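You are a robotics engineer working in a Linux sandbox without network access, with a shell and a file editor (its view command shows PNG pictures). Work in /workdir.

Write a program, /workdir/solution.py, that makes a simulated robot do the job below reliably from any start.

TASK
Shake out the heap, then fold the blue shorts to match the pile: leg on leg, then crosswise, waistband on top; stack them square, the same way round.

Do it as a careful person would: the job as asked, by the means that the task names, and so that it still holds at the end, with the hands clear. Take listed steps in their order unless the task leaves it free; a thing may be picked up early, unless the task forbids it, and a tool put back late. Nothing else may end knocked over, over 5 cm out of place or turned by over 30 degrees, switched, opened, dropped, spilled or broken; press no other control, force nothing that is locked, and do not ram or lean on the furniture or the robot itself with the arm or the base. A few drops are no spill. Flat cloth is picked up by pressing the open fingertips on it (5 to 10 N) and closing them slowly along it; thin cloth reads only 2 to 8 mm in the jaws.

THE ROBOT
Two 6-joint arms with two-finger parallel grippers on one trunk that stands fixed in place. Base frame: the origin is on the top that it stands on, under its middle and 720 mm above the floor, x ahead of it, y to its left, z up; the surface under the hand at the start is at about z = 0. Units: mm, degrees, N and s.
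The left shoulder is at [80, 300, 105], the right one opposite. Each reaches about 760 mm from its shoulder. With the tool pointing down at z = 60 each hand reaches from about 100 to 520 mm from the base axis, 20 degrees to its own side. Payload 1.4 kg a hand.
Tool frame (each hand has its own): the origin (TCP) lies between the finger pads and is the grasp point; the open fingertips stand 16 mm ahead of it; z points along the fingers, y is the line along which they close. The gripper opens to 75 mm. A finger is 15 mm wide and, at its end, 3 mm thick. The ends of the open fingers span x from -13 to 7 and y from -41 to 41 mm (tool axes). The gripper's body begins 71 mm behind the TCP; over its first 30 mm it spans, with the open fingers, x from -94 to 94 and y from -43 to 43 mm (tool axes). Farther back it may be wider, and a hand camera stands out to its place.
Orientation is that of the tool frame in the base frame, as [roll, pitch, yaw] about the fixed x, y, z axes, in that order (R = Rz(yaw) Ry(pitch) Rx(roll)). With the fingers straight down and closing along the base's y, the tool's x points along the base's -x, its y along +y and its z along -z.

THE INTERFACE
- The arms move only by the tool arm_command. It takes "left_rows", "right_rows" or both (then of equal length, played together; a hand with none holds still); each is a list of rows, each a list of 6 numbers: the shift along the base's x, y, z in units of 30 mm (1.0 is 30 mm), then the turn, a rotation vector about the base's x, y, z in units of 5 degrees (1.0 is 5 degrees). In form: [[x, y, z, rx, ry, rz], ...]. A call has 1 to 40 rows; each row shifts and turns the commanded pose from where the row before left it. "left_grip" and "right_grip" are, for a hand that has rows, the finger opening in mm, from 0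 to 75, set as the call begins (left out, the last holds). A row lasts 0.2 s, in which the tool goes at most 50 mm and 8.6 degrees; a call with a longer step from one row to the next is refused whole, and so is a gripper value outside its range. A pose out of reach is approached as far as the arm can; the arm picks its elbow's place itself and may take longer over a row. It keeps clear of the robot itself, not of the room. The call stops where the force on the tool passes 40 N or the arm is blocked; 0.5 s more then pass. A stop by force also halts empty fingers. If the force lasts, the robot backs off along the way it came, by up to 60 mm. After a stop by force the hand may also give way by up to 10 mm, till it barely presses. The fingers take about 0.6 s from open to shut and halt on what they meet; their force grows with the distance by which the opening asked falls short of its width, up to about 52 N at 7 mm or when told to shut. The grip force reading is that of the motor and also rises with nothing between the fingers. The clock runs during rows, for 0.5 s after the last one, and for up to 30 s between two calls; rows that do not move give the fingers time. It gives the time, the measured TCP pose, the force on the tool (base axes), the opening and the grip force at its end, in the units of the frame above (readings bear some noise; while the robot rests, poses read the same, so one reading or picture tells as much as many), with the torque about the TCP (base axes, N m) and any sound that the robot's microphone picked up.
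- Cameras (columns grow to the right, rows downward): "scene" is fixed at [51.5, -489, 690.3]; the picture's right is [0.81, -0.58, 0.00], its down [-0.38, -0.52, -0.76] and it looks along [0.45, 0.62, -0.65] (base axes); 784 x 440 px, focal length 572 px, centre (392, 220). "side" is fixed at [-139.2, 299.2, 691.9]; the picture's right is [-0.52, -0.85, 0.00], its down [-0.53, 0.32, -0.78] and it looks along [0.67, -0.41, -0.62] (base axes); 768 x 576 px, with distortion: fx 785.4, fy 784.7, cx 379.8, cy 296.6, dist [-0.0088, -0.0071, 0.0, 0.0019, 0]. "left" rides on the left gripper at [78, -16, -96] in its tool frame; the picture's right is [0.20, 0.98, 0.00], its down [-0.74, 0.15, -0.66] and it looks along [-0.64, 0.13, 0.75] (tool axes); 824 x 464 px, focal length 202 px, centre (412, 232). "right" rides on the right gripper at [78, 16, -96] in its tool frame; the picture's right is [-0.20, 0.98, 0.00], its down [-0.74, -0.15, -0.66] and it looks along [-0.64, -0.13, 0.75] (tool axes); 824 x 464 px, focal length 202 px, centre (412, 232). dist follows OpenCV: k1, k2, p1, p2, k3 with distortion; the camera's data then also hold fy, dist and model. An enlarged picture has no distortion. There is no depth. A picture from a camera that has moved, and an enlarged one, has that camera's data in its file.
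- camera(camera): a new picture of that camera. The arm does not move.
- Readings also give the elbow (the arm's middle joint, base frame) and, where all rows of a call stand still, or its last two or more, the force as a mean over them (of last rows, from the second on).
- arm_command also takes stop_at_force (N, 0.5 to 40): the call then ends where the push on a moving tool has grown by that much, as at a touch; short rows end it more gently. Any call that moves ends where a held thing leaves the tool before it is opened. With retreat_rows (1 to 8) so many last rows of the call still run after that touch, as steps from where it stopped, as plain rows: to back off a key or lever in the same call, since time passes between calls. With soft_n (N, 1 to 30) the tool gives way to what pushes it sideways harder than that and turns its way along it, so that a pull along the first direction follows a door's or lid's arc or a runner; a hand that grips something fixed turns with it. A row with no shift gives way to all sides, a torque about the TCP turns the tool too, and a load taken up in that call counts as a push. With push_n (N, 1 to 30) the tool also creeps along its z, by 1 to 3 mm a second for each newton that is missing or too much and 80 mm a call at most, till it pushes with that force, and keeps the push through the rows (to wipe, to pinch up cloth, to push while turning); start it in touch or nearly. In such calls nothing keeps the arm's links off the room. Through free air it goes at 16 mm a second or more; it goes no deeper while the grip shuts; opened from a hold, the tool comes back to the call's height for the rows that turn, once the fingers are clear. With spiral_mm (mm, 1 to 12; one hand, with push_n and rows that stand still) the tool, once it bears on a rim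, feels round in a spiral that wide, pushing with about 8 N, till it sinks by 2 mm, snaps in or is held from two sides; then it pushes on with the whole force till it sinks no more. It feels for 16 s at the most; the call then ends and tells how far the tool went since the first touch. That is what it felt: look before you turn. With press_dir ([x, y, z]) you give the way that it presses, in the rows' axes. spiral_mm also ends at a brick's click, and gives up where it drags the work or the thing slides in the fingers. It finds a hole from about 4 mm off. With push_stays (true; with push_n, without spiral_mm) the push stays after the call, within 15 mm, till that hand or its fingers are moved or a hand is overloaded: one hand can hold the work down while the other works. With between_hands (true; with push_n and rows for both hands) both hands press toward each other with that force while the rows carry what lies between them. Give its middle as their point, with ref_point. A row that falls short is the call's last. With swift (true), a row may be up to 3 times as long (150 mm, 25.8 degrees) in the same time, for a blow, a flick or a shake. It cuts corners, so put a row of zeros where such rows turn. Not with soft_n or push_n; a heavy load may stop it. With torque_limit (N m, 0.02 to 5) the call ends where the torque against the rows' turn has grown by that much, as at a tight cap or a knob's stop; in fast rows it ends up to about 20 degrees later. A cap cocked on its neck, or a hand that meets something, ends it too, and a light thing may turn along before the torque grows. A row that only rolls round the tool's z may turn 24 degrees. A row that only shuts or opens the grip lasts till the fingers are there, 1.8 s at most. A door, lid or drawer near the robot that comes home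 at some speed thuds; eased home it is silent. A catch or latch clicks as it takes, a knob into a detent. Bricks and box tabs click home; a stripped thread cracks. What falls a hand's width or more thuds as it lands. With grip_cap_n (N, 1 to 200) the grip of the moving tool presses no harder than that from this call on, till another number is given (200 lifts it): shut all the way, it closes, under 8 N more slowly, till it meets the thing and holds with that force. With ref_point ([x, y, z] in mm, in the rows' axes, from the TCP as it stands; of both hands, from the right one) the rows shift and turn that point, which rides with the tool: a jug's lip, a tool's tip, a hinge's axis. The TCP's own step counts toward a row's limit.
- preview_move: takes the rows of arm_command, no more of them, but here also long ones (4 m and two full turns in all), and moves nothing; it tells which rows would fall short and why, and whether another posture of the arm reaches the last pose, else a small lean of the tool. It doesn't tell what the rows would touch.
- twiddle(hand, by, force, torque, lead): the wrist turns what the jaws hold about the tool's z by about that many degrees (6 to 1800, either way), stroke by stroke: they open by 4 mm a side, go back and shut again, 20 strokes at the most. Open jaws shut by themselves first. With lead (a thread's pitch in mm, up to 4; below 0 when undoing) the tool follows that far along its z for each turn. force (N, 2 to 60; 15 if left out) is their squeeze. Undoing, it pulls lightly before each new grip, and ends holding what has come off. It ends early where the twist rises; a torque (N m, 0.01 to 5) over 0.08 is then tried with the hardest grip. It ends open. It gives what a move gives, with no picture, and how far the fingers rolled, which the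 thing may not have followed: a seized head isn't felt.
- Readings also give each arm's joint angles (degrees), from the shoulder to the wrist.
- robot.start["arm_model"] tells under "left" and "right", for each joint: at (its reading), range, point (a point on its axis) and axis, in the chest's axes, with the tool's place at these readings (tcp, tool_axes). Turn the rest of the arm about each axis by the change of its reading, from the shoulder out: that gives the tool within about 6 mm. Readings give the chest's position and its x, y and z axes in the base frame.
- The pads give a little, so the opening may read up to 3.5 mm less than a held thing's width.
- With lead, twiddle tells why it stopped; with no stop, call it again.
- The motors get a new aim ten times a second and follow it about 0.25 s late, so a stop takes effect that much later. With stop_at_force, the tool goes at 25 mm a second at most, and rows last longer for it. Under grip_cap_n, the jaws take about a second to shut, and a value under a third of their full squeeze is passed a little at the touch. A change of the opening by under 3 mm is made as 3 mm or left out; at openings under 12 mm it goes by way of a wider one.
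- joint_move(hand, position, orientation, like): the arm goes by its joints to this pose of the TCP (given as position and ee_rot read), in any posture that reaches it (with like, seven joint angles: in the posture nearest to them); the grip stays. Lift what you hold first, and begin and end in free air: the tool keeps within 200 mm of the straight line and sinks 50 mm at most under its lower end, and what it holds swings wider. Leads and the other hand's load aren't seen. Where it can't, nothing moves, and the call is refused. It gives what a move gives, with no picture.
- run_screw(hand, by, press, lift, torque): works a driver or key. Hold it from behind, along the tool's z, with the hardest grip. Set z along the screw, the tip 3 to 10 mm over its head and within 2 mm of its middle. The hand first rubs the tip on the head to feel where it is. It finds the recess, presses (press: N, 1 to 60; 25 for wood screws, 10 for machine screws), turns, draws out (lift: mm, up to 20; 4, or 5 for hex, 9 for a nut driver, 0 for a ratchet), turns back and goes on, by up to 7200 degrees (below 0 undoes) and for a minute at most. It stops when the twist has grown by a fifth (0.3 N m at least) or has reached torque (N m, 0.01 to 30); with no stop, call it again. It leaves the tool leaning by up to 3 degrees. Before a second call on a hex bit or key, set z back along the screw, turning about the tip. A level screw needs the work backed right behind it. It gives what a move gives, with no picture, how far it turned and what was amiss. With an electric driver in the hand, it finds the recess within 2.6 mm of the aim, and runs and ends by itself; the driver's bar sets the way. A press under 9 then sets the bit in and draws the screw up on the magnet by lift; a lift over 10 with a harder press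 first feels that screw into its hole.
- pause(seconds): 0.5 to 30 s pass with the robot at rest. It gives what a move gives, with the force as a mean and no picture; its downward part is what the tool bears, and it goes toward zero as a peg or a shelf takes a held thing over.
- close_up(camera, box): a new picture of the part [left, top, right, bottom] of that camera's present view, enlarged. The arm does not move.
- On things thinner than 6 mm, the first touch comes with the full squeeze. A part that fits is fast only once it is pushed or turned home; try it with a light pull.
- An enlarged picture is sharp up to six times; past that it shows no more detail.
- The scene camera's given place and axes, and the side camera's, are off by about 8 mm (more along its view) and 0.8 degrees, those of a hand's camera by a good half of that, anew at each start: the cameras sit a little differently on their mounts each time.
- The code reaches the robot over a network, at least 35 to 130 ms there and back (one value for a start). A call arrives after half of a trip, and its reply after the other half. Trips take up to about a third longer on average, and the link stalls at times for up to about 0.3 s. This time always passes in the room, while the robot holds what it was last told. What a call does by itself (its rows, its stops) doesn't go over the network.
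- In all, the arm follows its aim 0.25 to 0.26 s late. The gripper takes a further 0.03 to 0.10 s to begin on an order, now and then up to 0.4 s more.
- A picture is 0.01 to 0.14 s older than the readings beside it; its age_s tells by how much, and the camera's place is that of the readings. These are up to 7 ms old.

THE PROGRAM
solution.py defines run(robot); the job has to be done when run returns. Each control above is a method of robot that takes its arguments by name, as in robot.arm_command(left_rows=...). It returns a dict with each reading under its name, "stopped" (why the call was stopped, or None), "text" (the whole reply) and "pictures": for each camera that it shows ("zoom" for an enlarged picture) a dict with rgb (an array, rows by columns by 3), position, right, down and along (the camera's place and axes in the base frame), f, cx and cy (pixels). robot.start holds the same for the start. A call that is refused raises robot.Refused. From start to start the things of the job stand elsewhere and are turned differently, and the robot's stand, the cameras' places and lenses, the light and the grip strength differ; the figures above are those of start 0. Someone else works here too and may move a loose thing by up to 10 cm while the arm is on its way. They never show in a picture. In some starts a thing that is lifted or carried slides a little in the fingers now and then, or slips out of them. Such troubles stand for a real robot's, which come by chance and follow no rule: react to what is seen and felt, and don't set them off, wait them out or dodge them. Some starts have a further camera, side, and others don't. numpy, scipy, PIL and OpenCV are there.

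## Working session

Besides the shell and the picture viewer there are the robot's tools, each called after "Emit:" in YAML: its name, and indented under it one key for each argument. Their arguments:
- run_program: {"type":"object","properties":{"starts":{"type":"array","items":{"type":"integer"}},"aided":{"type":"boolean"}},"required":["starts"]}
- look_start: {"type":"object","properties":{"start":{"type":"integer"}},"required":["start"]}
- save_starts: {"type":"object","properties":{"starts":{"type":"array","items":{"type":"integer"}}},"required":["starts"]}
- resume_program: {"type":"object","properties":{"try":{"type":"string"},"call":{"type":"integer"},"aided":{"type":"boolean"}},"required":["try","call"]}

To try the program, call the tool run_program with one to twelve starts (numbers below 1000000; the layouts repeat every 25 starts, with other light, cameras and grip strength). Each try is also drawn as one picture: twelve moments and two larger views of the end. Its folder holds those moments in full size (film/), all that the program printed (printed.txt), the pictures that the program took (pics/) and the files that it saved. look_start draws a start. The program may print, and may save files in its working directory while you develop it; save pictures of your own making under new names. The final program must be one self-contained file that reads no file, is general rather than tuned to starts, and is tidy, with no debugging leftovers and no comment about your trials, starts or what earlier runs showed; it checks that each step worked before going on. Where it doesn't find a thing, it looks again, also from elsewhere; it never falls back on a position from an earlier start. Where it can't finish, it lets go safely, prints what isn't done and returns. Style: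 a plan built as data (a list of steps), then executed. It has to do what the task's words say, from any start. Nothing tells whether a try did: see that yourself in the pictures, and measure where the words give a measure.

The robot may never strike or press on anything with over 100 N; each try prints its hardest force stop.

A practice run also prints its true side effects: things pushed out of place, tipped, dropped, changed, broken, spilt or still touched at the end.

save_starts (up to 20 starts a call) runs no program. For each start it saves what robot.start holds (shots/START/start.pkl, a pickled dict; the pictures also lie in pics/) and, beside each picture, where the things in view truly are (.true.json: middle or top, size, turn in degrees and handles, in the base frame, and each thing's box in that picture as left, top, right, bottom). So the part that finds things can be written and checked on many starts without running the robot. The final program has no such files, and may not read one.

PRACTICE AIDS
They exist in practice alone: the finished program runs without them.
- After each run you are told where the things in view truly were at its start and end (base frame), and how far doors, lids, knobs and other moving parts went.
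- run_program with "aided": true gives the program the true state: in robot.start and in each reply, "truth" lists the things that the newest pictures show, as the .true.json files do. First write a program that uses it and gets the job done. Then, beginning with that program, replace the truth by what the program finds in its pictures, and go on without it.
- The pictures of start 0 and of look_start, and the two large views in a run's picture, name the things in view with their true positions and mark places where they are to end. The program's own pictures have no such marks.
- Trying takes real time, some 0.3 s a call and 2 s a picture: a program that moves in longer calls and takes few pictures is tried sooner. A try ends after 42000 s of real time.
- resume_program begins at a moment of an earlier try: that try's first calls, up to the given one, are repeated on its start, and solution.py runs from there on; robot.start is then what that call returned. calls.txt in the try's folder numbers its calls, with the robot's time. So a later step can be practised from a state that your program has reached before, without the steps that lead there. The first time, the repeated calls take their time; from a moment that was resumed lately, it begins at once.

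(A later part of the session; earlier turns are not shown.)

View /workdir/view/a.jpg

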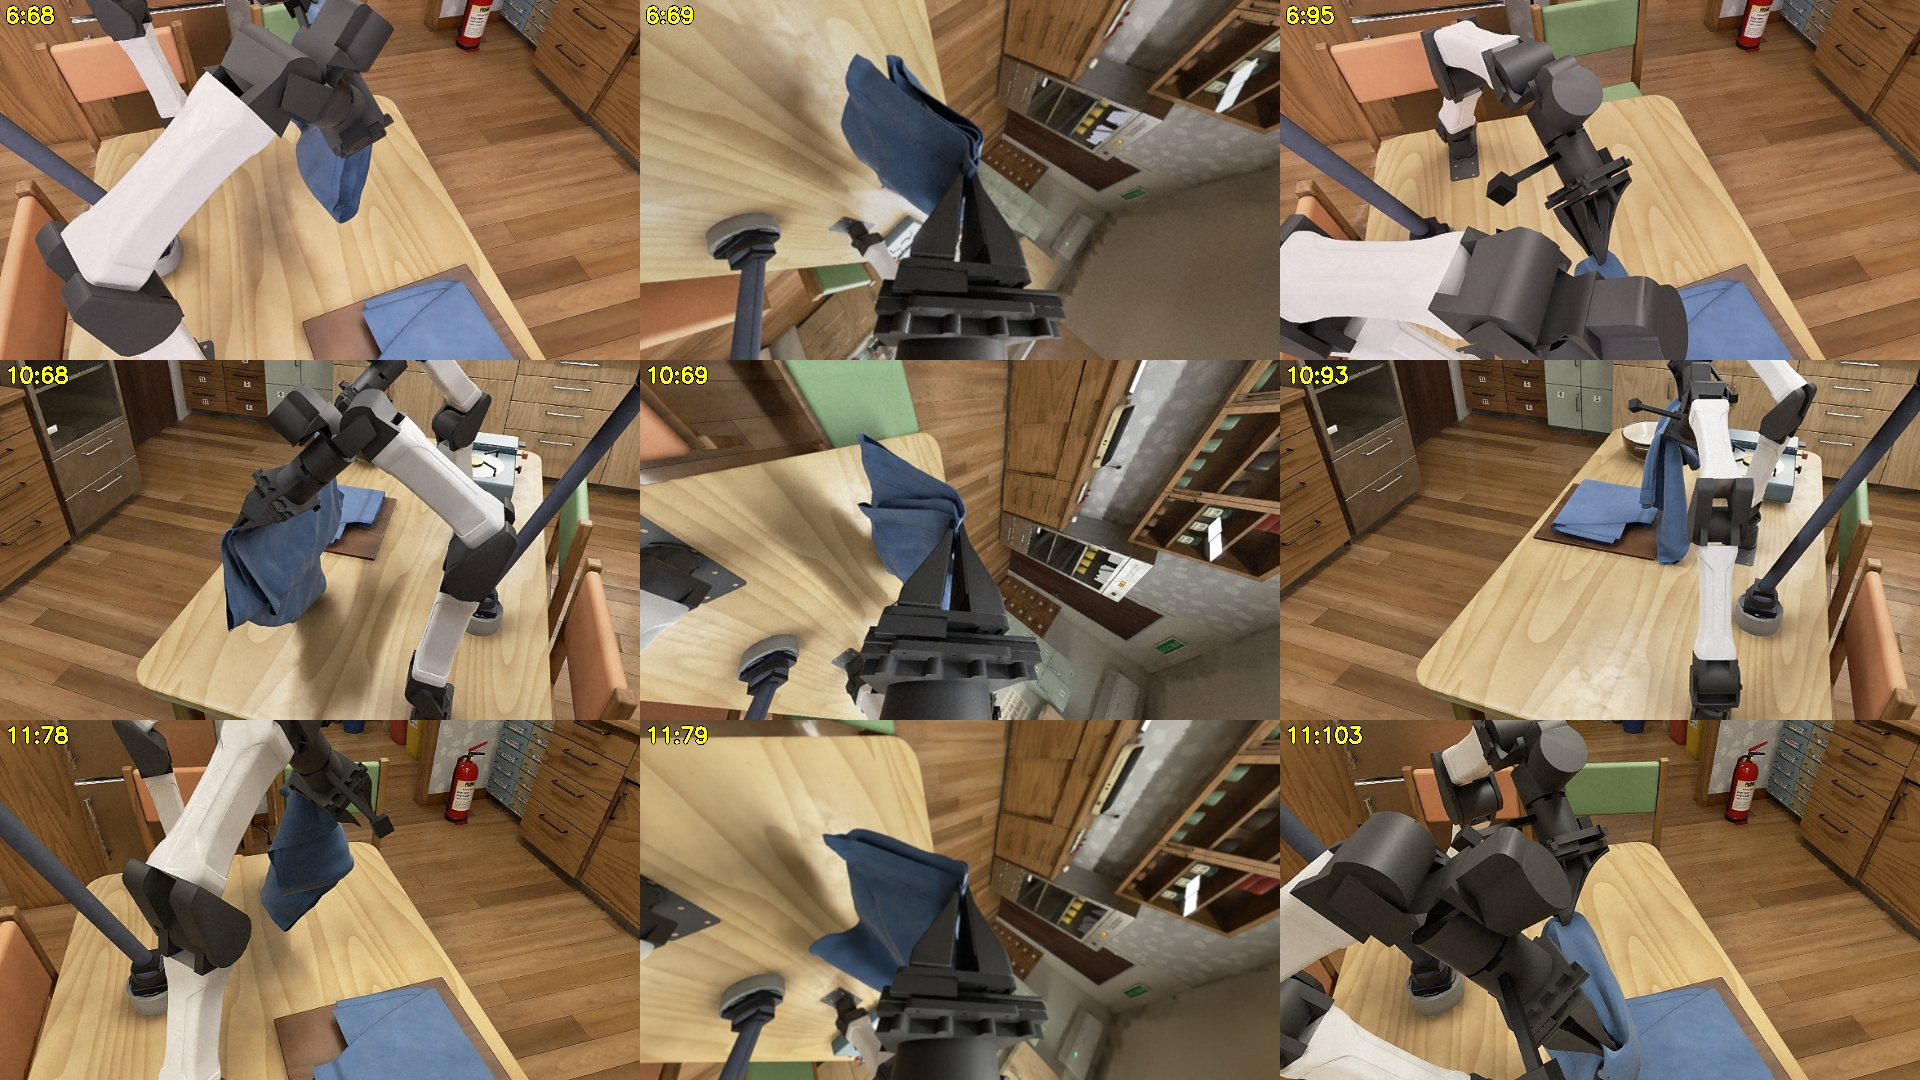

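```bash
cd /workdir && cat solution.py && ls src dev && wc -l src/*.py
```

```text
import sys; sys.path.insert(0,'/workdir/dev')
from exp import *
STARTS=[25,33,12,9,10,23,4,6,5,20,3,11]
def run(robot):
    try: job(robot)
    except Trouble as t: log('TROUBLE',t); print(t)
def job(robot):
    k=STARTS.index(start_no()); e=Exp(robot); a,h=e.a,e.h; v=e.survey(); far,y0=e.far,e.y0; iron=k%2; pull=k%3==2
    tip,out,_=min(v.corners(),key=lambda c:norm(c[0]-e.oc()[3,:2])); e.draw(v,'heap',[tip])
    h.pinch(v,{1:Pinch(tip-13*out,heading(out),50,0,-.3*out)})
    top={1:Aim(np.array([400,y0+150,620.]),30)}; h.carry([moved({1:a.aim(1)},[-30,-30,150]),top],70); h.shake(top,2,(50,0,-90))
    a.travel(np.array([LOOKS[2][0],a.q[1]])); h.carry([{1:Aim(np.array(p,float),40)} for p in[[400,min(y0+400,270),490],[330,y0+170,170],[200,y0+20,25]]],60)
    v=e.look(2,[0]); oc=e.oc()[:,:2]
    try: tip,out=other_waist_corner(v,a.tips()[1])
    except Trouble: tip=oc[2]+99
    e.draw(v,'trail',[tip,oc[2]])
    if norm(tip-oc[2])>40: out=unit(oc[2]-oc[3]); tip=oc[2]+12*out
    h.pinch(v,{0:Pinch(tip-16*out,heading(out),55)},False)
    yI=y0+215; xI=min(far-45,60+np.sqrt(575**2-(yI+300)**2)); span=min(h.span()+40,372)
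    top=h.both(np.array([400,yI,570]),span); h.carry([h.both(at(a.tips().mean(0),300),h.span()),top],70); h.shake(top,3,(50,0,-90)); log('span',h.span()); span=min(span,h.span()+12)
    way=[[far+20,520],[far+20,330],[far-170,270]] if iron else [[far-30,500],[far-50,440],[far-220,280]]
    if pull: way+=[[300,100],[180,14]]
    else:
        z=450-(xI-255); back=(z-80)/2; way+=[[xI-265,280],[255,z],[255+back,z-back],[175,14]]
    h.carry([h.both(np.array([x,yI,z]),span,84 if x<200 else 90) for x,z in way],45); t=a.tips()[:,:2]; waist=Frame(t.mean(0),heading(t[0]-t[1])-90); h.release()
    def features(v):
        line=waist.local(v.outline); M=waist.place([np.median(line[(abs(line[:,1])<30)&(line[:,0]<70),0]),0]); return M,inner_hem_corners(v,waist)
    v=e.look(); M,(Il,Ir)=features(v); e.draw(v,'spread',[M,waist.place(Il),waist.place(Ir)]); log('I',Il,Ir); ax=along(waist.angle)
    if pull:
        h.pinch(v,{0:Pinch(M+22*ax,waist.angle,50,-90)}); d=xI-170; h.carry([{0:replace(a.aim(0),point=np.array([170,yI,np.interp(d,[240,300,400],[300,250,150])]))}])
        v=e.look(0,[1]); Il,Ir=inner_hem_corners(v,waist); e.draw(v,'pulled',[waist.place(Il),waist.place(Ir)]); log('I',Il,Ir)
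        if norm(Il-Ir)>40:
            h.pinch(v,{1:Pinch(waist.place(Ir+[-16,-12]),waist.angle+20,45)}); h.carry([{1:replace(a.aim(1),point=at(waist.place(Il+[-16,-8]),15))}]); h.held={1}; h.release(); h.held={0}
            v=e.look(0,[1]); Ir=Il; e.draw(v,'paired',[waist.place(Il)])
        h.pinch(v,{1:Pinch(waist.place((Il+Ir)/2+[-22,0]),waist.angle,75,-90)})
    else:
        if norm(Il-Ir)>40:
            h.pinch(v,{0:Pinch(waist.place(Il+[-16,12]),waist.angle-20,45)}); h.carry([{0:replace(a.aim(0),point=at(waist.place(Ir+[-16,8]),15))}]); h.release()
            v=e.look(); M,I2=features(v); Il=Ir; e.draw(v,'paired',[M,*waist.place(I2)])
        h.pinch(v,{0:Pinch(M+22*ax,waist.angle,50,-90),1:Pinch(waist.place((Il+Ir)/2+[-22,0]),waist.angle,75,-90)})
    t=a.tips(); m=t.mean(0); ang=heading(t[0]-t[1])%360; span=min(norm(t[0]-t[1])+60,430); yM=y0+275
    top=h.both(np.array([390,yM,390]),440); h.carry([h.both(np.array([370,m[1],200]),span,ang-25),h.both(np.array([380,yM,330]),420,120),top],50); h.shake(top,2,(30,0,-60)); log('span',h.span()); span=min(440,h.span()+15)
    for c in('scene','left','right'): e.e.take(c)
    way=[[far+20,320],[far+20,130],[far-130,110]] if iron else [[far-30,300],[far-45,240],[far-200,90]]
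    h.carry([h.both(np.array([x,yM,z]),span) for x,z in way+[[215,14]]],45); h.release()
    v=e.look(); f,iou=fit(v,HALVED); log('halved',f,iou); P=f.local(v.points); row=P[abs(P[:,0]-268)<10,1]; lo,hi=row.min(),row.max()
    ends=f.place([[268,hi-18],[268,lo+15]]); e.draw(v,f'half{iou*100:.0f}',ends,[f.place(HALVED)])
    op=[36,50][k//2%2]; h.pinch(v,{i:Pinch(ends[i],f.angle,op,90) for i in(0,1)}); span=hi-lo-33+8; L=268-op/2
    stop=lambda s,z:h.both(at(e.pile.place([s,10+span/2]),z),span,e.pile.angle+90)
    h.carry([h.both(at(ends.mean(0),330),span,f.angle+90),stop(-20,L+90)],50)
    for c in('scene','left','right'): e.e.take(c)
    h.carry([stop(-5,L+45),stop(L-45,95),stop(L,60)],30); a.settle((0,1),4,1)
    for c in('left','right'): e.e.take(c)
    h.release(at(along(e.pile.angle)*15,60))
    pics=e.e.look(LOOKS[2],[1]); g=Grid(e.pile.place([136,145]),(255,270),1.5,e.pile.angle); v=View(g,[e.e.enlarged(pics[0],g.raised(50)[::20,::20].reshape(-1,3))],50); e.draw(v,'end',[],[e.pile.place(FOLDED)]); e.e.take('scene')
dev:
__pycache__
cal1.py
cal2.py
core.py
data.py
exp.py
kin.py
looksearch.py
m.py
m2.py
mock.py
mock2.py
rig.py
sheet.py
spy.py
survey.py
survey2.py
t.py
tops.py
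vis.py
vs.py

src:
a_head.py
b_arms.py
c_pics.py
d_cal.py
e_eyes.py
f_shapes.py
g_hands.py
   58 src/a_head.py
  255 src/b_arms.py
  143 src/c_pics.py
   99 src/d_cal.py
   61 src/e_eyes.py
   79 src/f_shapes.py
   92 src/g_hands.py
  787 total
```

```bash
cd /workdir && cat src/a_head.py src/b_arms.py
```

```text
"""Shake out a heap of shorts, fold them like those on the pile and stack them there.

Lengths are in mm and angles in degrees, in the robot's base frame. Hands are numbered:
0 is the left one and 1 the right one.
"""
import itertools
import re
from dataclasses import dataclass, replace

import cv2
import numpy as np
from scipy.spatial.distance import cdist
from scipy.spatial.transform import Rotation

HANDS = ("left", "right")
UP = np.array([0.0, 0.0, 1.0])


class Trouble(Exception):
    """A step did not work."""


def unit(v):
    v = np.asarray(v, float)
    return v / np.maximum(np.linalg.norm(v, axis=-1, keepdims=True), 1e-9)


def norm(v):
    return np.linalg.norm(v, axis=-1)


def wrap(angle):
    return (angle + 180) % 360 - 180


def heading(v):
    return np.degrees(np.arctan2(v[..., 1], v[..., 0]))


def along(angle):
    return np.stack([np.cos(np.radians(angle)), np.sin(np.radians(angle))], -1)


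def at(point, z):
    return np.array([point[0], point[1], z], float)


def spin(axis, angle):
    """Rotation matrices about the x (0), y (1) or z (2) axis."""
    c, s = np.cos(np.radians(angle)), np.sin(np.radians(angle))
    i, j = (axis + 1) % 3, (axis + 2) % 3
    turn = np.zeros(np.shape(angle) + (3, 3))
    turn[..., axis, axis] = 1
    turn[..., i, i] = turn[..., j, j] = c
    turn[..., j, i], turn[..., i, j] = s, -s
    return turn


# ---------------------------------------------------------------------------- the arms' geometry

BASES = np.array([[60.0, 300.0, 105.0], [60.0, -300.0, 105.0]])
JOINT_LOW = np.array([-145.0, -84.0, 30.0, -20.0, -55.0, -115.0])
JOINT_HIGH = np.array([145.0, 114.0, 170.0, 85.0, 55.0, 115.0])
JOINT_SPRING = np.radians([80.0, 80.0, 80.0, 10.0, 10.0, 10.0]) * 1000  # N mm a degree
FINGERTIP = 16.0
# Balls that wrap an arm: twelve along its links, then those of the hand in tool axes.
HAND_BALLS = np.array([[[-40, 30, -75], [-40, -30, -75], [-25, 30, -35], [-25, -30, -35],
                        [0, 30, 5], [0, -30, 5], [25, -8 * side, -90], [78, -16 * side, -96],
                        [-75, 0, -90]] for side in (1, -1)], float)
BALL_RADII = np.array([45, 45, 35, 35, 45, 35, 35, 35, 40, 35, 35, 35,
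                       35, 35, 20, 20, 10, 10, 12, 22, 20], float)
OFF_THE_TABLE = [4, 8, 9, 12, 13, 19, 20]


def skeleton(q):
    """Fingertip places, tool axes and ball centres for joint angles of shape (..., 2, 6)."""
    axes = spin(2, q[..., 0])
    shoulder = BASES + 20 * axes[..., 0]
    elbow = shoulder + 264 * (axes @ spin(1, q[..., 1]))[..., 2]
    wrist = elbow + 252.25 * (axes @ spin(1, q[..., 1] + q[..., 2] - 13.76))[..., 2]
    axes = axes @ spin(1, q[..., 1:4].sum(-1))
    knuckle = wrist + 74 * axes[..., 2]
    motor = knuckle - 50 * axes[..., 0]
    axes = axes @ spin(0, q[..., 4]) @ spin(2, q[..., 5])
    tcp = knuckle + 166.2 * axes[..., 2] + 43.95 * axes[..., 0]
    links = [0 * tcp + BASES - 70 * UP]
    links += [shoulder + (elbow - shoulder) * t for t in (0, 1 / 3, 2 / 3)]
    links += [elbow + (wrist - elbow) * t for t in (0, 0.25, 0.5, 0.75, 1)]
    links += [knuckle, motor, knuckle + 50 * axes[..., 2]]
    hand = tcp[..., None, :] + HAND_BALLS @ np.swapaxes(axes, -1, -2)
    return tcp + FINGERTIP * axes[..., 2], axes, np.concatenate([np.stack(links, -2), hand], -2)


def facing(axes):
    """The way a hand faces, away from its camera, once it is swung to point straight down."""
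    return np.degrees(np.arctan2(-axes[..., 1, 0] - axes[..., 0, 1],
                                 axes[..., 1, 1] - axes[..., 0, 0]))


@dataclass
class Aim:
    """A place for the fingertips, and how the hand should stand there as far as it can."""
    point: np.ndarray
    yaw: float             # the way it faces; the jaws close across that
    level: float = 0.0     # 1 where both fingertips have to be equally high
    lean: tuple = (0, 0)   # the level part of the way that the fingers point


class Planner:
    """Finds joint angles for both arms that keep clear of the robot, the table and the pile."""

    def __init__(self):
        self.bumps = []  # (middle, radius, height) of what stands on the table

    def misfit(self, q, aims, near):
        """What is wrong with postures (n, 2, 6): the faults, and what is only less good."""
        tips, axes, balls = skeleton(q)
        apart = norm(balls[:, 0, 3:, None] - balls[:, 1, None, 3:])
        apart -= BALL_RADII[3:, None] + BALL_RADII[3:]
        own = norm(balls[:, :, 9:, None] - balls[:, :, None, :4])
        own -= BALL_RADII[9:, None] + BALL_RADII[:4]
        pole = norm(balls[..., :2]) - BALL_RADII
        body = balls[:, :, OFF_THE_TABLE]
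        height = body[..., 2] - BALL_RADII[OFF_THE_TABLE]
        for middle, radius, top in self.bumps:
            height = height - top * np.clip((radius + 60 - norm(body[..., :2] - middle)) / 60, 0, 1)
        hinges = [JOINT_LOW - q, q - JOINT_HIGH, 0.3 * (38 - apart.min(1)),
                  0.3 * (38 - apart.min(2)), 0.3 * (38 - own.min(3)), 0.3 * (90 - pole),
                  0.5 * (16 - height)]
        faults = [np.maximum(h, 0).reshape(len(q), -1) for h in hinges]
        wishes = []
        for h in (0, 1):
            aim = aims.get(h)
            wishes.append((q[:, h] - near[h]) * (0.01 if aim else 0.1))
            if aim:
                faults += [tips[:, h] - aim.point, 40 * aim.level * axes[:, h, 2:, 1]]
                wishes += [2.5 * (axes[:, h, :, 2] - unit(at(aim.lean, -1))), q[:, h, 4:5] / 50,
                           (1.2 + 2 * aim.level) * (along(facing(axes[:, h])) - along(aim.yaw))]
        return np.hstack(faults), np.hstack(wishes)

    def solve(self, q, aims, near=None, rounds=8):
        """The best posture for the aims, from q on; a hand with no aim stays at near."""
        near = q if near is None else near
        probes = np.vstack([np.zeros(12), 0.02 * np.eye(12)]).reshape(13, 2, 6)
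        for _ in range(rounds):
            r = np.hstack(self.misfit(q + probes, aims, near))
            slope = (r[1:] - r[0]) / 0.02
            steps = [np.linalg.solve(slope @ slope.T + d * np.eye(12), -slope @ r[0])
                     for d in (0.001, 0.005, 0.03, 0.3, 5.0)]
            trials = q + np.reshape(steps, (-1, 2, 6))
            mend = np.linalg.solve(slope @ slope.T + 0.3 * np.eye(12), slope)
            mended = trials - (np.hstack(self.misfit(trials, aims, near)) @ mend.T).reshape(-1, 2, 6)
            trials = np.concatenate([trials, mended, [q]])
            costs = (np.hstack(self.misfit(trials, aims, near)) ** 2).sum(1)
            q = trials[costs.argmin()]
            if costs[-1] - costs.min() < 0.003:
                break
        return q

    def cost(self, q, aims):
        faults, wishes = self.misfit(q[None], aims, q)
        return (faults ** 2).sum(), (wishes ** 2).sum()

    def afresh(self, q, aims):
        """Like solve, but whatever way the aimed hands stand now."""
        guess = q.copy()
        for h, aim in aims.items():
            out = aim.point - BASES[h]
            far = np.clip(norm(out[:2]), 200, 600)
            roll = np.clip(wrap(heading(out) - aim.yaw), -110, 110)
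            guess[h] = [heading(out), far / 6 - 25, 130 - far / 7, 70, 0, roll]
        return self.solve(guess, aims, rounds=25)


# ---------------------------------------------------------------------------- moving the arms

def eased(length, step):
    """Fractions of a way, one for each row, that start and end gently."""
    count = int(np.ceil(1.3 * length / step)) + 1
    t = np.arange(1, count + 1) / count
    return 0.4 * t + 0.6 * t * t * (3 - 2 * t)


class Arms:
    """Plays joint paths as rows, and makes up for the give in the joints."""

    def __init__(self, robot):
        self.robot, self.reading, self.planner = robot, robot.start, Planner()
        self.q = self.measured()      # where the arms are meant to be
        self.bias = np.zeros((2, 6))  # what is added to that in the commands

    def measured(self):
        angles = np.array([self.reading[name + "_joint angles"] for name in HANDS])
        angles = np.delete(angles, 2, axis=1) - [0, 0, 0, 0, 90, 0]
        return angles * [[-1, 1, 1, 1, -1, -1], [1, 1, 1, 1, 1, 1]]

    def tips(self):
        return skeleton(self.measured())[0]

    def holds(self, h):
        return 0.8 < self.reading[HANDS[h] + "_grip_width"] < 40

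    def strain(self):
        return max(norm(self.reading[name + "_wrist_force"]) for name in HANDS)

    def aim(self, h):
        tips, axes, _ = skeleton(self.q)
        return Aim(tips[h], facing(axes[h]))

    @staticmethod
    def rows(path):
        tips, axes, _ = skeleton(np.array(path))
        shifts = np.diff(tips - FINGERTIP * axes[..., 2], axis=0)
        turns = Rotation.from_matrix((axes[1:] @ np.swapaxes(axes[:-1], -1, -2)).reshape(-1, 3, 3))
        return np.dstack([shifts / 30, turns.as_rotvec(degrees=True).reshape(-1, 2, 3) / 5])

    @staticmethod
    def size(rows):
        """How long rows are, 1 being the longest plain row."""
        return np.maximum(norm(rows[..., :3]) / 1.63, norm(rows[..., 3:]) / 1.68).max(-1)

    def play(self, path, grips=None, bias=None, swift=False, **options):
        """Goes through the postures, one a row, while the bias fades to the one given."""
        bias = self.bias if bias is None else bias
        sent = [self.q + self.bias]
        for i, q in enumerate(path):
            q, last = q + self.bias + (bias - self.bias) * (i + 1) / len(path), sent[-1]
            parts = int(self.size(self.rows([last, q]))[0] / (2.7 if swift else 0.9)) + 1
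            sent += [last + (q - last) * (k + 1) / parts for k in range(parts)]
        self.q, self.bias, stops = path[-1], bias, 0
        while len(sent) > 1:
            rows = self.rows(sent[:41])
            call = {name + "_rows": rows[:, h].tolist() for h, name in enumerate(HANDS)}
            call.update({HANDS[h] + "_grip": width for h, width in (grips or {}).items()})
            if self.size(rows).max() > 1:
                call["swift"] = True
            self.reading = self.robot.arm_command(**call, **options)
            short = [int(n) for n in re.findall(r"row (\d+)", self.reading["text"])]
            sent = sent[max(1, min(short, default=len(rows))):]
            if self.reading["stopped"]:
                stops += 1
                if stops > 2 or "blocked" not in self.reading["stopped"] or self.strain() > 15:
                    self.q, self.bias = self.measured(), np.zeros((2, 6))
                    raise Trouble(f"the arms were stopped ({self.reading['stopped']})")
                # An arm that only trailed too far behind is led on from where it has got to.
                sent = [*np.linspace(self.measured(), sent[0], 5), *sent[1:]]

    def wait(self, rows=1, grips=None, **options):
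        self.play([self.q] * rows, grips, **options)

    def travel(self, goal, grips=None, clear=130):
        """Takes empty hands to a posture, keeping the fingertips high on the way."""
        start = self.q
        fine = [start + (goal - start) * t for t in np.linspace(0, 1, 21)]
        ends = skeleton(np.array([start, goal]))[0]
        path = []
        for t in eased(self.size(self.rows(fine)).sum(), 2.0)[:-1]:
            q = start + (goal - start) * t
            tips, axes, _ = skeleton(q)
            least = np.minimum(clear, (ends[..., 2] + 1.5 * norm((tips - ends)[..., :2])).min(0))
            aims = {h: Aim(at(tips[h], least[h]), facing(axes[h]), lean=axes[h, :2, 2])
                    for h in (0, 1) if tips[h, 2] < least[h] - 1}
            path.append(self.planner.solve(q, aims))
        self.play(path + [goal], grips, np.zeros((2, 6)), swift=True)

    def route(self, stops, step, q=None):
        """Postures that take the fingertips straight from stop to stop, each {hand: Aim}."""
        q = near = self.q if q is None else q
        tips, axes, _ = skeleton(q)
        hands = list(stops[0])
        first = {h: replace(stops[0][h], point=tips[h], yaw=facing(axes[h])) for h in hands}
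        table = np.array([[np.r_[s[h].point, s[h].yaw, s[h].level, s[h].lean] for h in hands]
                          for s in [first] + stops])
        table[..., 3] = np.unwrap(table[..., 3], period=360, axis=0)
        legs = np.diff(table, axis=0)
        marks = np.r_[0, np.cumsum((norm(legs[..., :3]) + abs(legs[..., 3])).max(1) + 1e-6)]
        path = []
        for mark in eased(marks[-1], step) * marks[-1]:
            row = np.apply_along_axis(lambda v: np.interp(mark, marks, v), 0, table)
            aims = {h: Aim(v[:3], v[3], v[4] ** 4, v[5:]) for h, v in zip(hands, row)}
            near = np.array([q[h] if h in aims else near[h] for h in (0, 1)])
            q = self.planner.solve(q, aims, near)
            path.append(q)
        return path

    def carry(self, stops, step=40, grips=None, keep_bias=False):
        bias = self.bias.copy()
        if not keep_bias:
            bias[list(stops[0])] = 0
        self.play(self.route(stops, step), grips, bias, swift=step > 40)

    def settle(self, hands, within=2.5, tries=3):
        """Leads the commands on until the hands have got to where they are meant to be."""
        for _ in range(tries):
            lag = self.q - self.measured()
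            off = norm(self.tips() - skeleton(self.q)[0]) + abs(lag[:, 3:5]).max(1)
            late = [h for h in hands if off[h] > within + 1]
            if not late:
                return
            bias = self.bias.copy()
            bias[late] = np.clip(bias + lag, -6, 6)[late]
            self.play([self.q], bias=bias)

    def press(self, aims, force):
        """Sets the fingertips down, leading each joint on by what gives a push straight down."""
        path = self.route([aims], 15)
        nudged = path[-1] + np.eye(6)[:, None, :] * 0.1
        rise = (skeleton(nudged)[0] - skeleton(path[-1])[0])[..., 2].T / np.radians(0.1)
        bias = self.bias.copy()
        bias[list(aims)] -= (force * rise / JOINT_SPRING)[list(aims)]
        self.play(path + path[-1:], bias=bias)
```

```bash
cd /workdir && cat src/c_pics.py src/d_cal.py src/e_eyes.py
```

```text
# ---------------------------------------------------------------------------- pictures

def blueness(rgb):
    rgb = rgb.astype(np.float32) + 8
    return np.log(2 * rgb[..., 2] / (rgb[..., 0] + rgb[..., 1]))


def disc(radius):
    size = 2 * int(round(radius)) + 1
    return cv2.getStructuringElement(cv2.MORPH_ELLIPSE, (size, size))


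def grown(mask, radius):
    """A mask grown by so many cells, or shrunk if they are fewer than none."""
    change = cv2.dilate if radius > 0 else cv2.erode
    return change(mask.astype(np.uint8), disc(abs(radius))) > 0


class Grid:
    """Square cells on the table around a middle; rows run along the heading given."""

    def __init__(self, middle, half, cell, angle=0.0):
        self.middle, self.cell = np.asarray(middle, float)[:2], cell
        self.axes = np.array([along(angle), along(angle + 90)])
        self.half = (np.ones(2) * half / cell).astype(int)
        self.shape = tuple(2 * self.half + 1)
        self.points = self.place(np.stack(np.indices(self.shape), -1))

    def place(self, cells):
        return self.middle + (cells - self.half) * self.cell @ self.axes

    def cells(self, points):
        return (np.asarray(points)[..., :2] - self.middle) @ self.axes.T / self.cell + self.half

    def raised(self, z):
        return np.dstack([self.points, np.zeros(self.shape) + z])

    def read(self, layer, points):
        cells = np.clip(np.rint(self.cells(points)).astype(int), 0, 2 * self.half)
        return layer[cells[..., 0], cells[..., 1]]

    def outline(self, mask):
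        """Points 2 mm apart, anticlockwise round the largest patch."""
        found, _ = cv2.findContours(mask.astype(np.uint8), cv2.RETR_EXTERNAL, cv2.CHAIN_APPROX_NONE)
        line = self.place(max(found, key=cv2.contourArea)[:, 0, ::-1])
        line = (np.roll(line, 1, 0) + 2 * line + np.roll(line, -1, 0)) / 4
        way = np.r_[0, np.cumsum(norm(np.diff(line, axis=0)))]
        return np.stack([np.interp(np.arange(0, way[-1], 2), way, v) for v in line.T], 1)


class Picture:
    """A picture with its camera's place, axes (as columns) and lens."""

    def __init__(self, data, name, q):
        self.name, self.rgb = name, np.ascontiguousarray(data["rgb"], np.uint8)
        self.place = np.array(data["position"], float)
        self.axes = np.array([data["right"], data["down"], data["along"]], float).T
        self.focus = np.array([data["f"], data.get("fy", data["f"])], float)
        self.centre = np.array([data["cx"], data["cy"]], float)
        blue, red = blueness(self.rgb[::4, ::4]).ravel(), self.rgb[::4, ::4, 0].ravel()
        warm = blue <= max(-0.12, blue.min())
        wood = warm & (red >= np.percentile(red[warm], 75))
        self.wood_blue, self.wood_red = np.median(blue[wood]), np.median(red[wood])
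        # How far its place may be wrong: shifts along these axes, and turns about the pivot.
        self.pivot, self.play, self.doubt = self.place, self.axes, [5, 5, 9, 0.5, 0.5, 0.5]
        self.clear = np.ones(self.rgb.shape[:2], np.uint8)  # 0 where an arm is in the way
        for hand, axes, balls in zip(HANDS, *skeleton(q)[1:]):
            if hand == name:
                self.pivot, self.play, self.doubt = balls[9], axes, [3.5, 3.5, 3.5, 1.3, 1.3, 4]
            for ball in balls[:4 if hand == name else 9]:
                depth = (ball - self.place) @ self.axes[:, 2]
                if depth > 80:
                    middle = tuple(int(v) for v in self.pixels(ball))
                    cv2.circle(self.clear, middle, int(self.focus[0] * 55 / depth), 0, -1)

    def pixels(self, points):
        seen = (points - self.place) @ self.axes
        return self.centre + self.focus * seen[..., :2] / np.maximum(seen[..., 2:], 1e-2)

    def rays(self, pixels):
        """Directions in the camera's own axes."""
        flat = (pixels - self.centre) / self.focus
        return unit(np.concatenate([flat, np.ones_like(flat[..., :1])], -1))

    def sample(self, points):
        """The colours in which points appear, and which of them are in view."""
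        uv = self.pixels(points).astype(np.float32)
        inside = cv2.remap(self.clear, uv, None, cv2.INTER_NEAREST) > 0
        return cv2.remap(self.rgb, uv, None, cv2.INTER_LINEAR, None, cv2.BORDER_REPLICATE), inside

    def sort(self, points):
        """1 where points appear on blue cloth, -1 where on wood, 0 where hidden or unseen."""
        rgb, inside = self.sample(points)
        rgb = cv2.GaussianBlur(rgb, (0, 0), 0.7)
        blue = blueness(rgb) - self.wood_blue
        cloth = grown(grown(blue > 0.43, -1), 2) & (blue > 0.3)
        wood = grown((blue < 0.15) & (rgb[..., 0] > 0.42 * self.wood_red), 1) & ~cloth
        return (1.0 * cloth - wood).astype(np.float32) * inside


def blurred(layer, cells):
    return cv2.GaussianBlur(layer.astype(np.float32), (0, 0), cells)


class View:
    """Cloth at one height, as from above: it is where no picture shows wood."""

    def __init__(self, grid, pictures, z=3.0, barred=False):
        self.grid, self.pictures, self.z = grid, pictures, z
        votes = np.array([picture.sort(grid.raised(z)) for picture in pictures])
        self.sorts = np.where(votes.min(0) < 0, -1, votes.max(0)).astype(np.float32)
        blue = grown(grown((self.sorts > 0) & ~np.array(barred), -2), 2)
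        count, labels, stats, _ = cv2.connectedComponentsWithStats(blue.astype(np.uint8))
        if count < 2 or stats[1:, 4].max() * grid.cell ** 2 < 8000:
            raise Trouble("no blue cloth is in view")
        self.cloth = grown(labels == 1 + stats[1:, 4].argmax(), 2) & (self.sorts > 0)
        self.points = grid.points[self.cloth]
        self.area = len(self.points) * grid.cell ** 2
        self.outline = grid.outline(self.cloth)

    def corners(self):
        """Tip, outward direction and angle of each corner of the outline."""
        line = self.outline
        before, after = (unit(np.roll(line, k, 0) - line) for k in (11, -11))
        angles = (heading(before) - heading(after)) % 360
        sharpest = np.min([np.roll(angles, k) for k in range(-9, 10)], 0)
        free = self.grid.read(grown(self.sorts < 0, 5), line)
        return [(line[i], along(heading(after[i]) + angles[i] / 2 + 180), angles[i])
                for i in np.flatnonzero((angles <= sharpest) & (angles < 135) & free)]

    def creases(self, points):
        """How strongly the cloth's colour changes at these points, as at an edge or a fold."""
        low, high = points.reshape(-1, 2).min(0), points.reshape(-1, 2).max(0)
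        fine = Grid((low + high) / 2, (high - low) / 2 + 10, 1.0)
        layers = []
        for picture in self.pictures:
            rgb, seen = picture.sample(fine.raised(self.z))
            shade = blurred(np.log(rgb[..., 1:].sum(-1) + 10), 1)
            change = cv2.morphologyEx(shade, cv2.MORPH_GRADIENT, disc(2))
            layers.append(change * grown(seen, -4))
        return fine.read(np.max(layers, 0), points)


# ---------------------------------------------------------------------------- truing the cameras

GRIPPER_OUTLINE = np.array([[345, 180], [480, 180], [625, 300], [560, 464], [265, 464], [200, 300]])


class Landmarks:
    """Features of a picture: as marks on the table top, and as directions into the room."""

    TABLE = Grid((250, -150), (550, 750), 2.0).raised(0)
    AROUND, ABOVE = np.meshgrid(np.arange(-180, 180, 0.25), np.radians(np.arange(-55, 35, 0.25)))
    ROOM = 1e6 * np.dstack([along(AROUND), np.tan(ABOVE)])

    def __init__(self, picture):
        self.picture, self.place, self.axes = picture, picture.place, picture.axes
        self.grey = cv2.GaussianBlur(np.log(picture.rgb @ np.float32([0.5, 0.3, 0.2]) + 20),
                                     (0, 0), 0.7)
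        self.free = np.full(self.grey.shape, 255, np.uint8)
        if picture.name in HANDS:
            cv2.fillPoly(self.free, [GRIPPER_OUTLINE], 0)
        self.kinds = [self.find(self.TABLE), self.find(self.ROOM)]

    def find(self, points):
        uv = self.picture.pixels(points).astype(np.float32)
        free = cv2.erode(cv2.remap(self.free, uv, None, cv2.INTER_NEAREST), np.ones((15, 15)))
        x, y, width, height = cv2.boundingRect(free)
        if min(width, height) < 30:
            return None
        uv, free = uv[y:y + height, x:x + width], free[y:y + height, x:x + width]
        flat = cv2.remap(self.grey, uv, None, cv2.INTER_LINEAR, None, cv2.BORDER_REPLICATE)
        flat -= cv2.GaussianBlur(flat, (0, 0), 12)
        flat /= np.sqrt(cv2.GaussianBlur(flat * flat, (0, 0), 12)) + 0.02
        flat = np.clip(128 + 60 * flat, 0, 255).astype(np.uint8)
        sift = cv2.SIFT_create(1200, contrastThreshold=0.02, edgeThreshold=12)
        keys = list({key.pt: key for key in sift.detect(flat, free)}.values())
        if len(keys) < 10:
            return None
        for key in keys:
            key.angle = 0
        keys, looks = sift.compute(flat, keys)
        spots = np.float32([key.pt for key in keys])
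        rays = self.picture.rays(cv2.remap(uv, spots[None], None, cv2.INTER_LINEAR)[0])
        return spots + np.float32([x, y]), unit(np.sqrt(looks)).astype(np.float32), rays

    def shared(self, other, kind):
        """Pairs of rays, one of each camera, that go to the same feature."""
        a, b = self.kinds[kind], other.kinds[kind]
        if a is None or b is None:
            return np.zeros((0, 2, 3))
        unlike = 2 - 2 * a[1] @ b[1].T
        unlike[cdist(a[0], b[0]) > (75, 100)[kind]] = 0.9
        match, (best, second) = unlike.argmin(1), np.partition(unlike, 1, axis=1)[:, :2].T
        good = (unlike.argmin(0)[match] == np.arange(len(match))) & (best < 0.6 * second)
        good = np.flatnonzero(good & (best < 0.2))
        good = good[np.argsort(best[good])[:80]]
        return np.stack([a[2][good], b[2][match[good]]], 1)


def true_up(loose, fixed=()):
    """Moves the cameras of the loose pictures a little, so that all pictures agree."""
    marks = [*loose, *fixed]
    pairs = [(i, j) for i in range(len(loose)) for j in range(i + 1, len(marks))]
    ties = []
    for kind in (0, 1):
        rays = [marks[i].shared(marks[j], kind) for i, j in pairs]
        ties.append((np.repeat(pairs, [len(r) for r in rays], axis=0), np.concatenate(rays)))
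    pivots, plays, doubts = (np.array([getattr(m.picture, part) for m in marks])
                             for part in ("pivot", "play", "doubt"))
    levers = np.array([m.place for m in loose] + [m.picture.place for m in fixed]) - pivots
    read_axes = np.array([m.axes for m in loose] + [m.picture.axes for m in fixed])

    def cameras(x):
        moves = (np.r_[x, np.zeros(6 * len(fixed))].reshape(-1, 6) * doubts).reshape(-1, 2, 3)
        shifts, turns = np.einsum("nij,nkj->kni", plays, moves)
        turns = Rotation.from_rotvec(turns, degrees=True)
        return pivots + shifts + turns.apply(levers), turns.as_matrix() @ read_axes

    def gaps(x):
        places, axes = cameras(x)
        (eye, ray), (far_eye, far_ray) = [
            (places[who], np.einsum("nkij,nkj->nki", axes[who], rays)) for who, rays in ties]
        depth = -eye[..., 2] / np.minimum(ray[..., 2], -0.05)
        hits = (eye + ray * depth[..., None])[..., :2]
        planes = np.cross(far_eye[:, :1] - far_eye[:, 1:], far_ray)
        skew = (planes[:, 0] * far_ray[:, 1]).sum(1) / (norm(planes).mean(1) + 10)
        return np.vstack([(hits[:, 0] - hits[:, 1]) / (0.003 * norm(depth))[:, None],
                          np.outer(skew / 0.002, [1, 0])])

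    x = np.zeros(6 * len(loose))
    for scale in (40, 30, 20, 15, 10, 7, 5, 3, 3, 2, 2, 1.5):
        gap = gaps(x)
        weight = 1 / (1 + (gap ** 2).sum(1, keepdims=True) / scale ** 2)
        slope = np.array([((gaps(x + 1e-3 * e) - gap) * weight).ravel() / 1e-3
                          for e in np.eye(len(x))])
        x -= np.linalg.solve(slope @ slope.T + np.eye(len(x)), slope @ (gap * weight).ravel() + x)
    for mark, place, axes in zip(loose, *cameras(x)):
        mark.picture.place, mark.picture.axes = place, axes
    return [[int((norm(g) < 1.5)[(who == i).any(1)].sum()) for i in range(len(loose))] for g, (who, _) in zip(np.split(gaps(x), [len(ties[0][0])]), ties)]


# ---------------------------------------------------------------------------- looking

# Postures from which the hands' cameras look down on the table; the first sees its middle best.
LOOKS = np.array([[[-24, -21, 53, 83, -4, -87], [-26, 5, 61, 82, -54, 93]],
                  [[26, 5, 61, 82, 54, -93], [24, -21, 53, 83, 4, 87]],
                  [[66, -17, 90, 83, 36, -108], [-70, -10, 80, 83, -36, 105]]], float)
PARKED = np.array([[30, -10, 80, 80, 0, 0], [-30, -10, 80, 80, 0, 0]], float)


class Eyes:
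    """Takes pictures, and brings them all into one frame."""

    def __init__(self, robot, arms):
        self.robot, self.arms, self.marks = robot, arms, []

    def take(self, name):
        data = self.robot.camera(camera=name)["pictures"][name]
        return Picture(data, name, self.arms.measured())

    def enlarged(self, picture, points):
        """A sharper picture of these points, from a camera that has not moved since."""
        uv, size = picture.pixels(points), np.array(picture.rgb.shape[1::-1])
        low = np.clip(uv.min(0) - 15, 0, size - 60)
        high = np.clip(uv.max(0) + 15, low + 60, size)
        data = self.robot.close_up(camera=picture.name, box=[int(v) for v in (*low, *high)])
        large = Picture(data["pictures"]["zoom"], picture.name, self.arms.measured())
        large.place, large.axes, large.wood_blue = picture.place, picture.axes, picture.wood_blue
        return large

    def pose(self, looks, hands):
        goal = self.arms.q.copy()
        goal[list(hands)] = looks[list(hands)]
        self.arms.travel(goal, dict.fromkeys(hands, 75))
        self.arms.wait()
        return [Landmarks(self.take(HANDS[h])) for h in hands]

    def survey(self):
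        self.marks = [mark for looks in LOOKS[::-1] for mark in self.pose(looks, (0, 1))]
        self.marks.append(Landmarks(self.take("scene")))
        true_up(self.marks)
        return [mark.picture for mark in self.marks[:-1]]

    def look(self, looks, hands=(0, 1)):
        marks = self.pose(looks, hands)
        true_up(marks, self.marks)
        return [mark.picture for mark in marks]

    def shift(self, h, view, point):
        """Where a hand close above a point of a view sees it, less that point; and the misfit."""
        patch, field = Grid(point, 70, 2.0), Grid(point, 100, 2.0)
        weight = np.exp(-norm(patch.points - point) ** 2 / (2 * 35 ** 2))
        before = view.grid.read(view.sorts, patch.points) * weight / weight.sum()
        now = self.take(HANDS[h]).sort(field.raised(view.z))
        unlike = sum(cv2.matchTemplate(np.float32((now == -sort) + 0.05 * (now == 0)),
                                       np.float32(np.maximum(sort * before, 0)), cv2.TM_CCORR)
                     for sort in (1, -1))
        shifts = Grid((0, 0), 30, 2.0).points
        best = np.unravel_index((unlike + 2e-5 * norm(shifts) ** 2).argmin(), unlike.shape)
        return shifts[best], unlike[best]
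```

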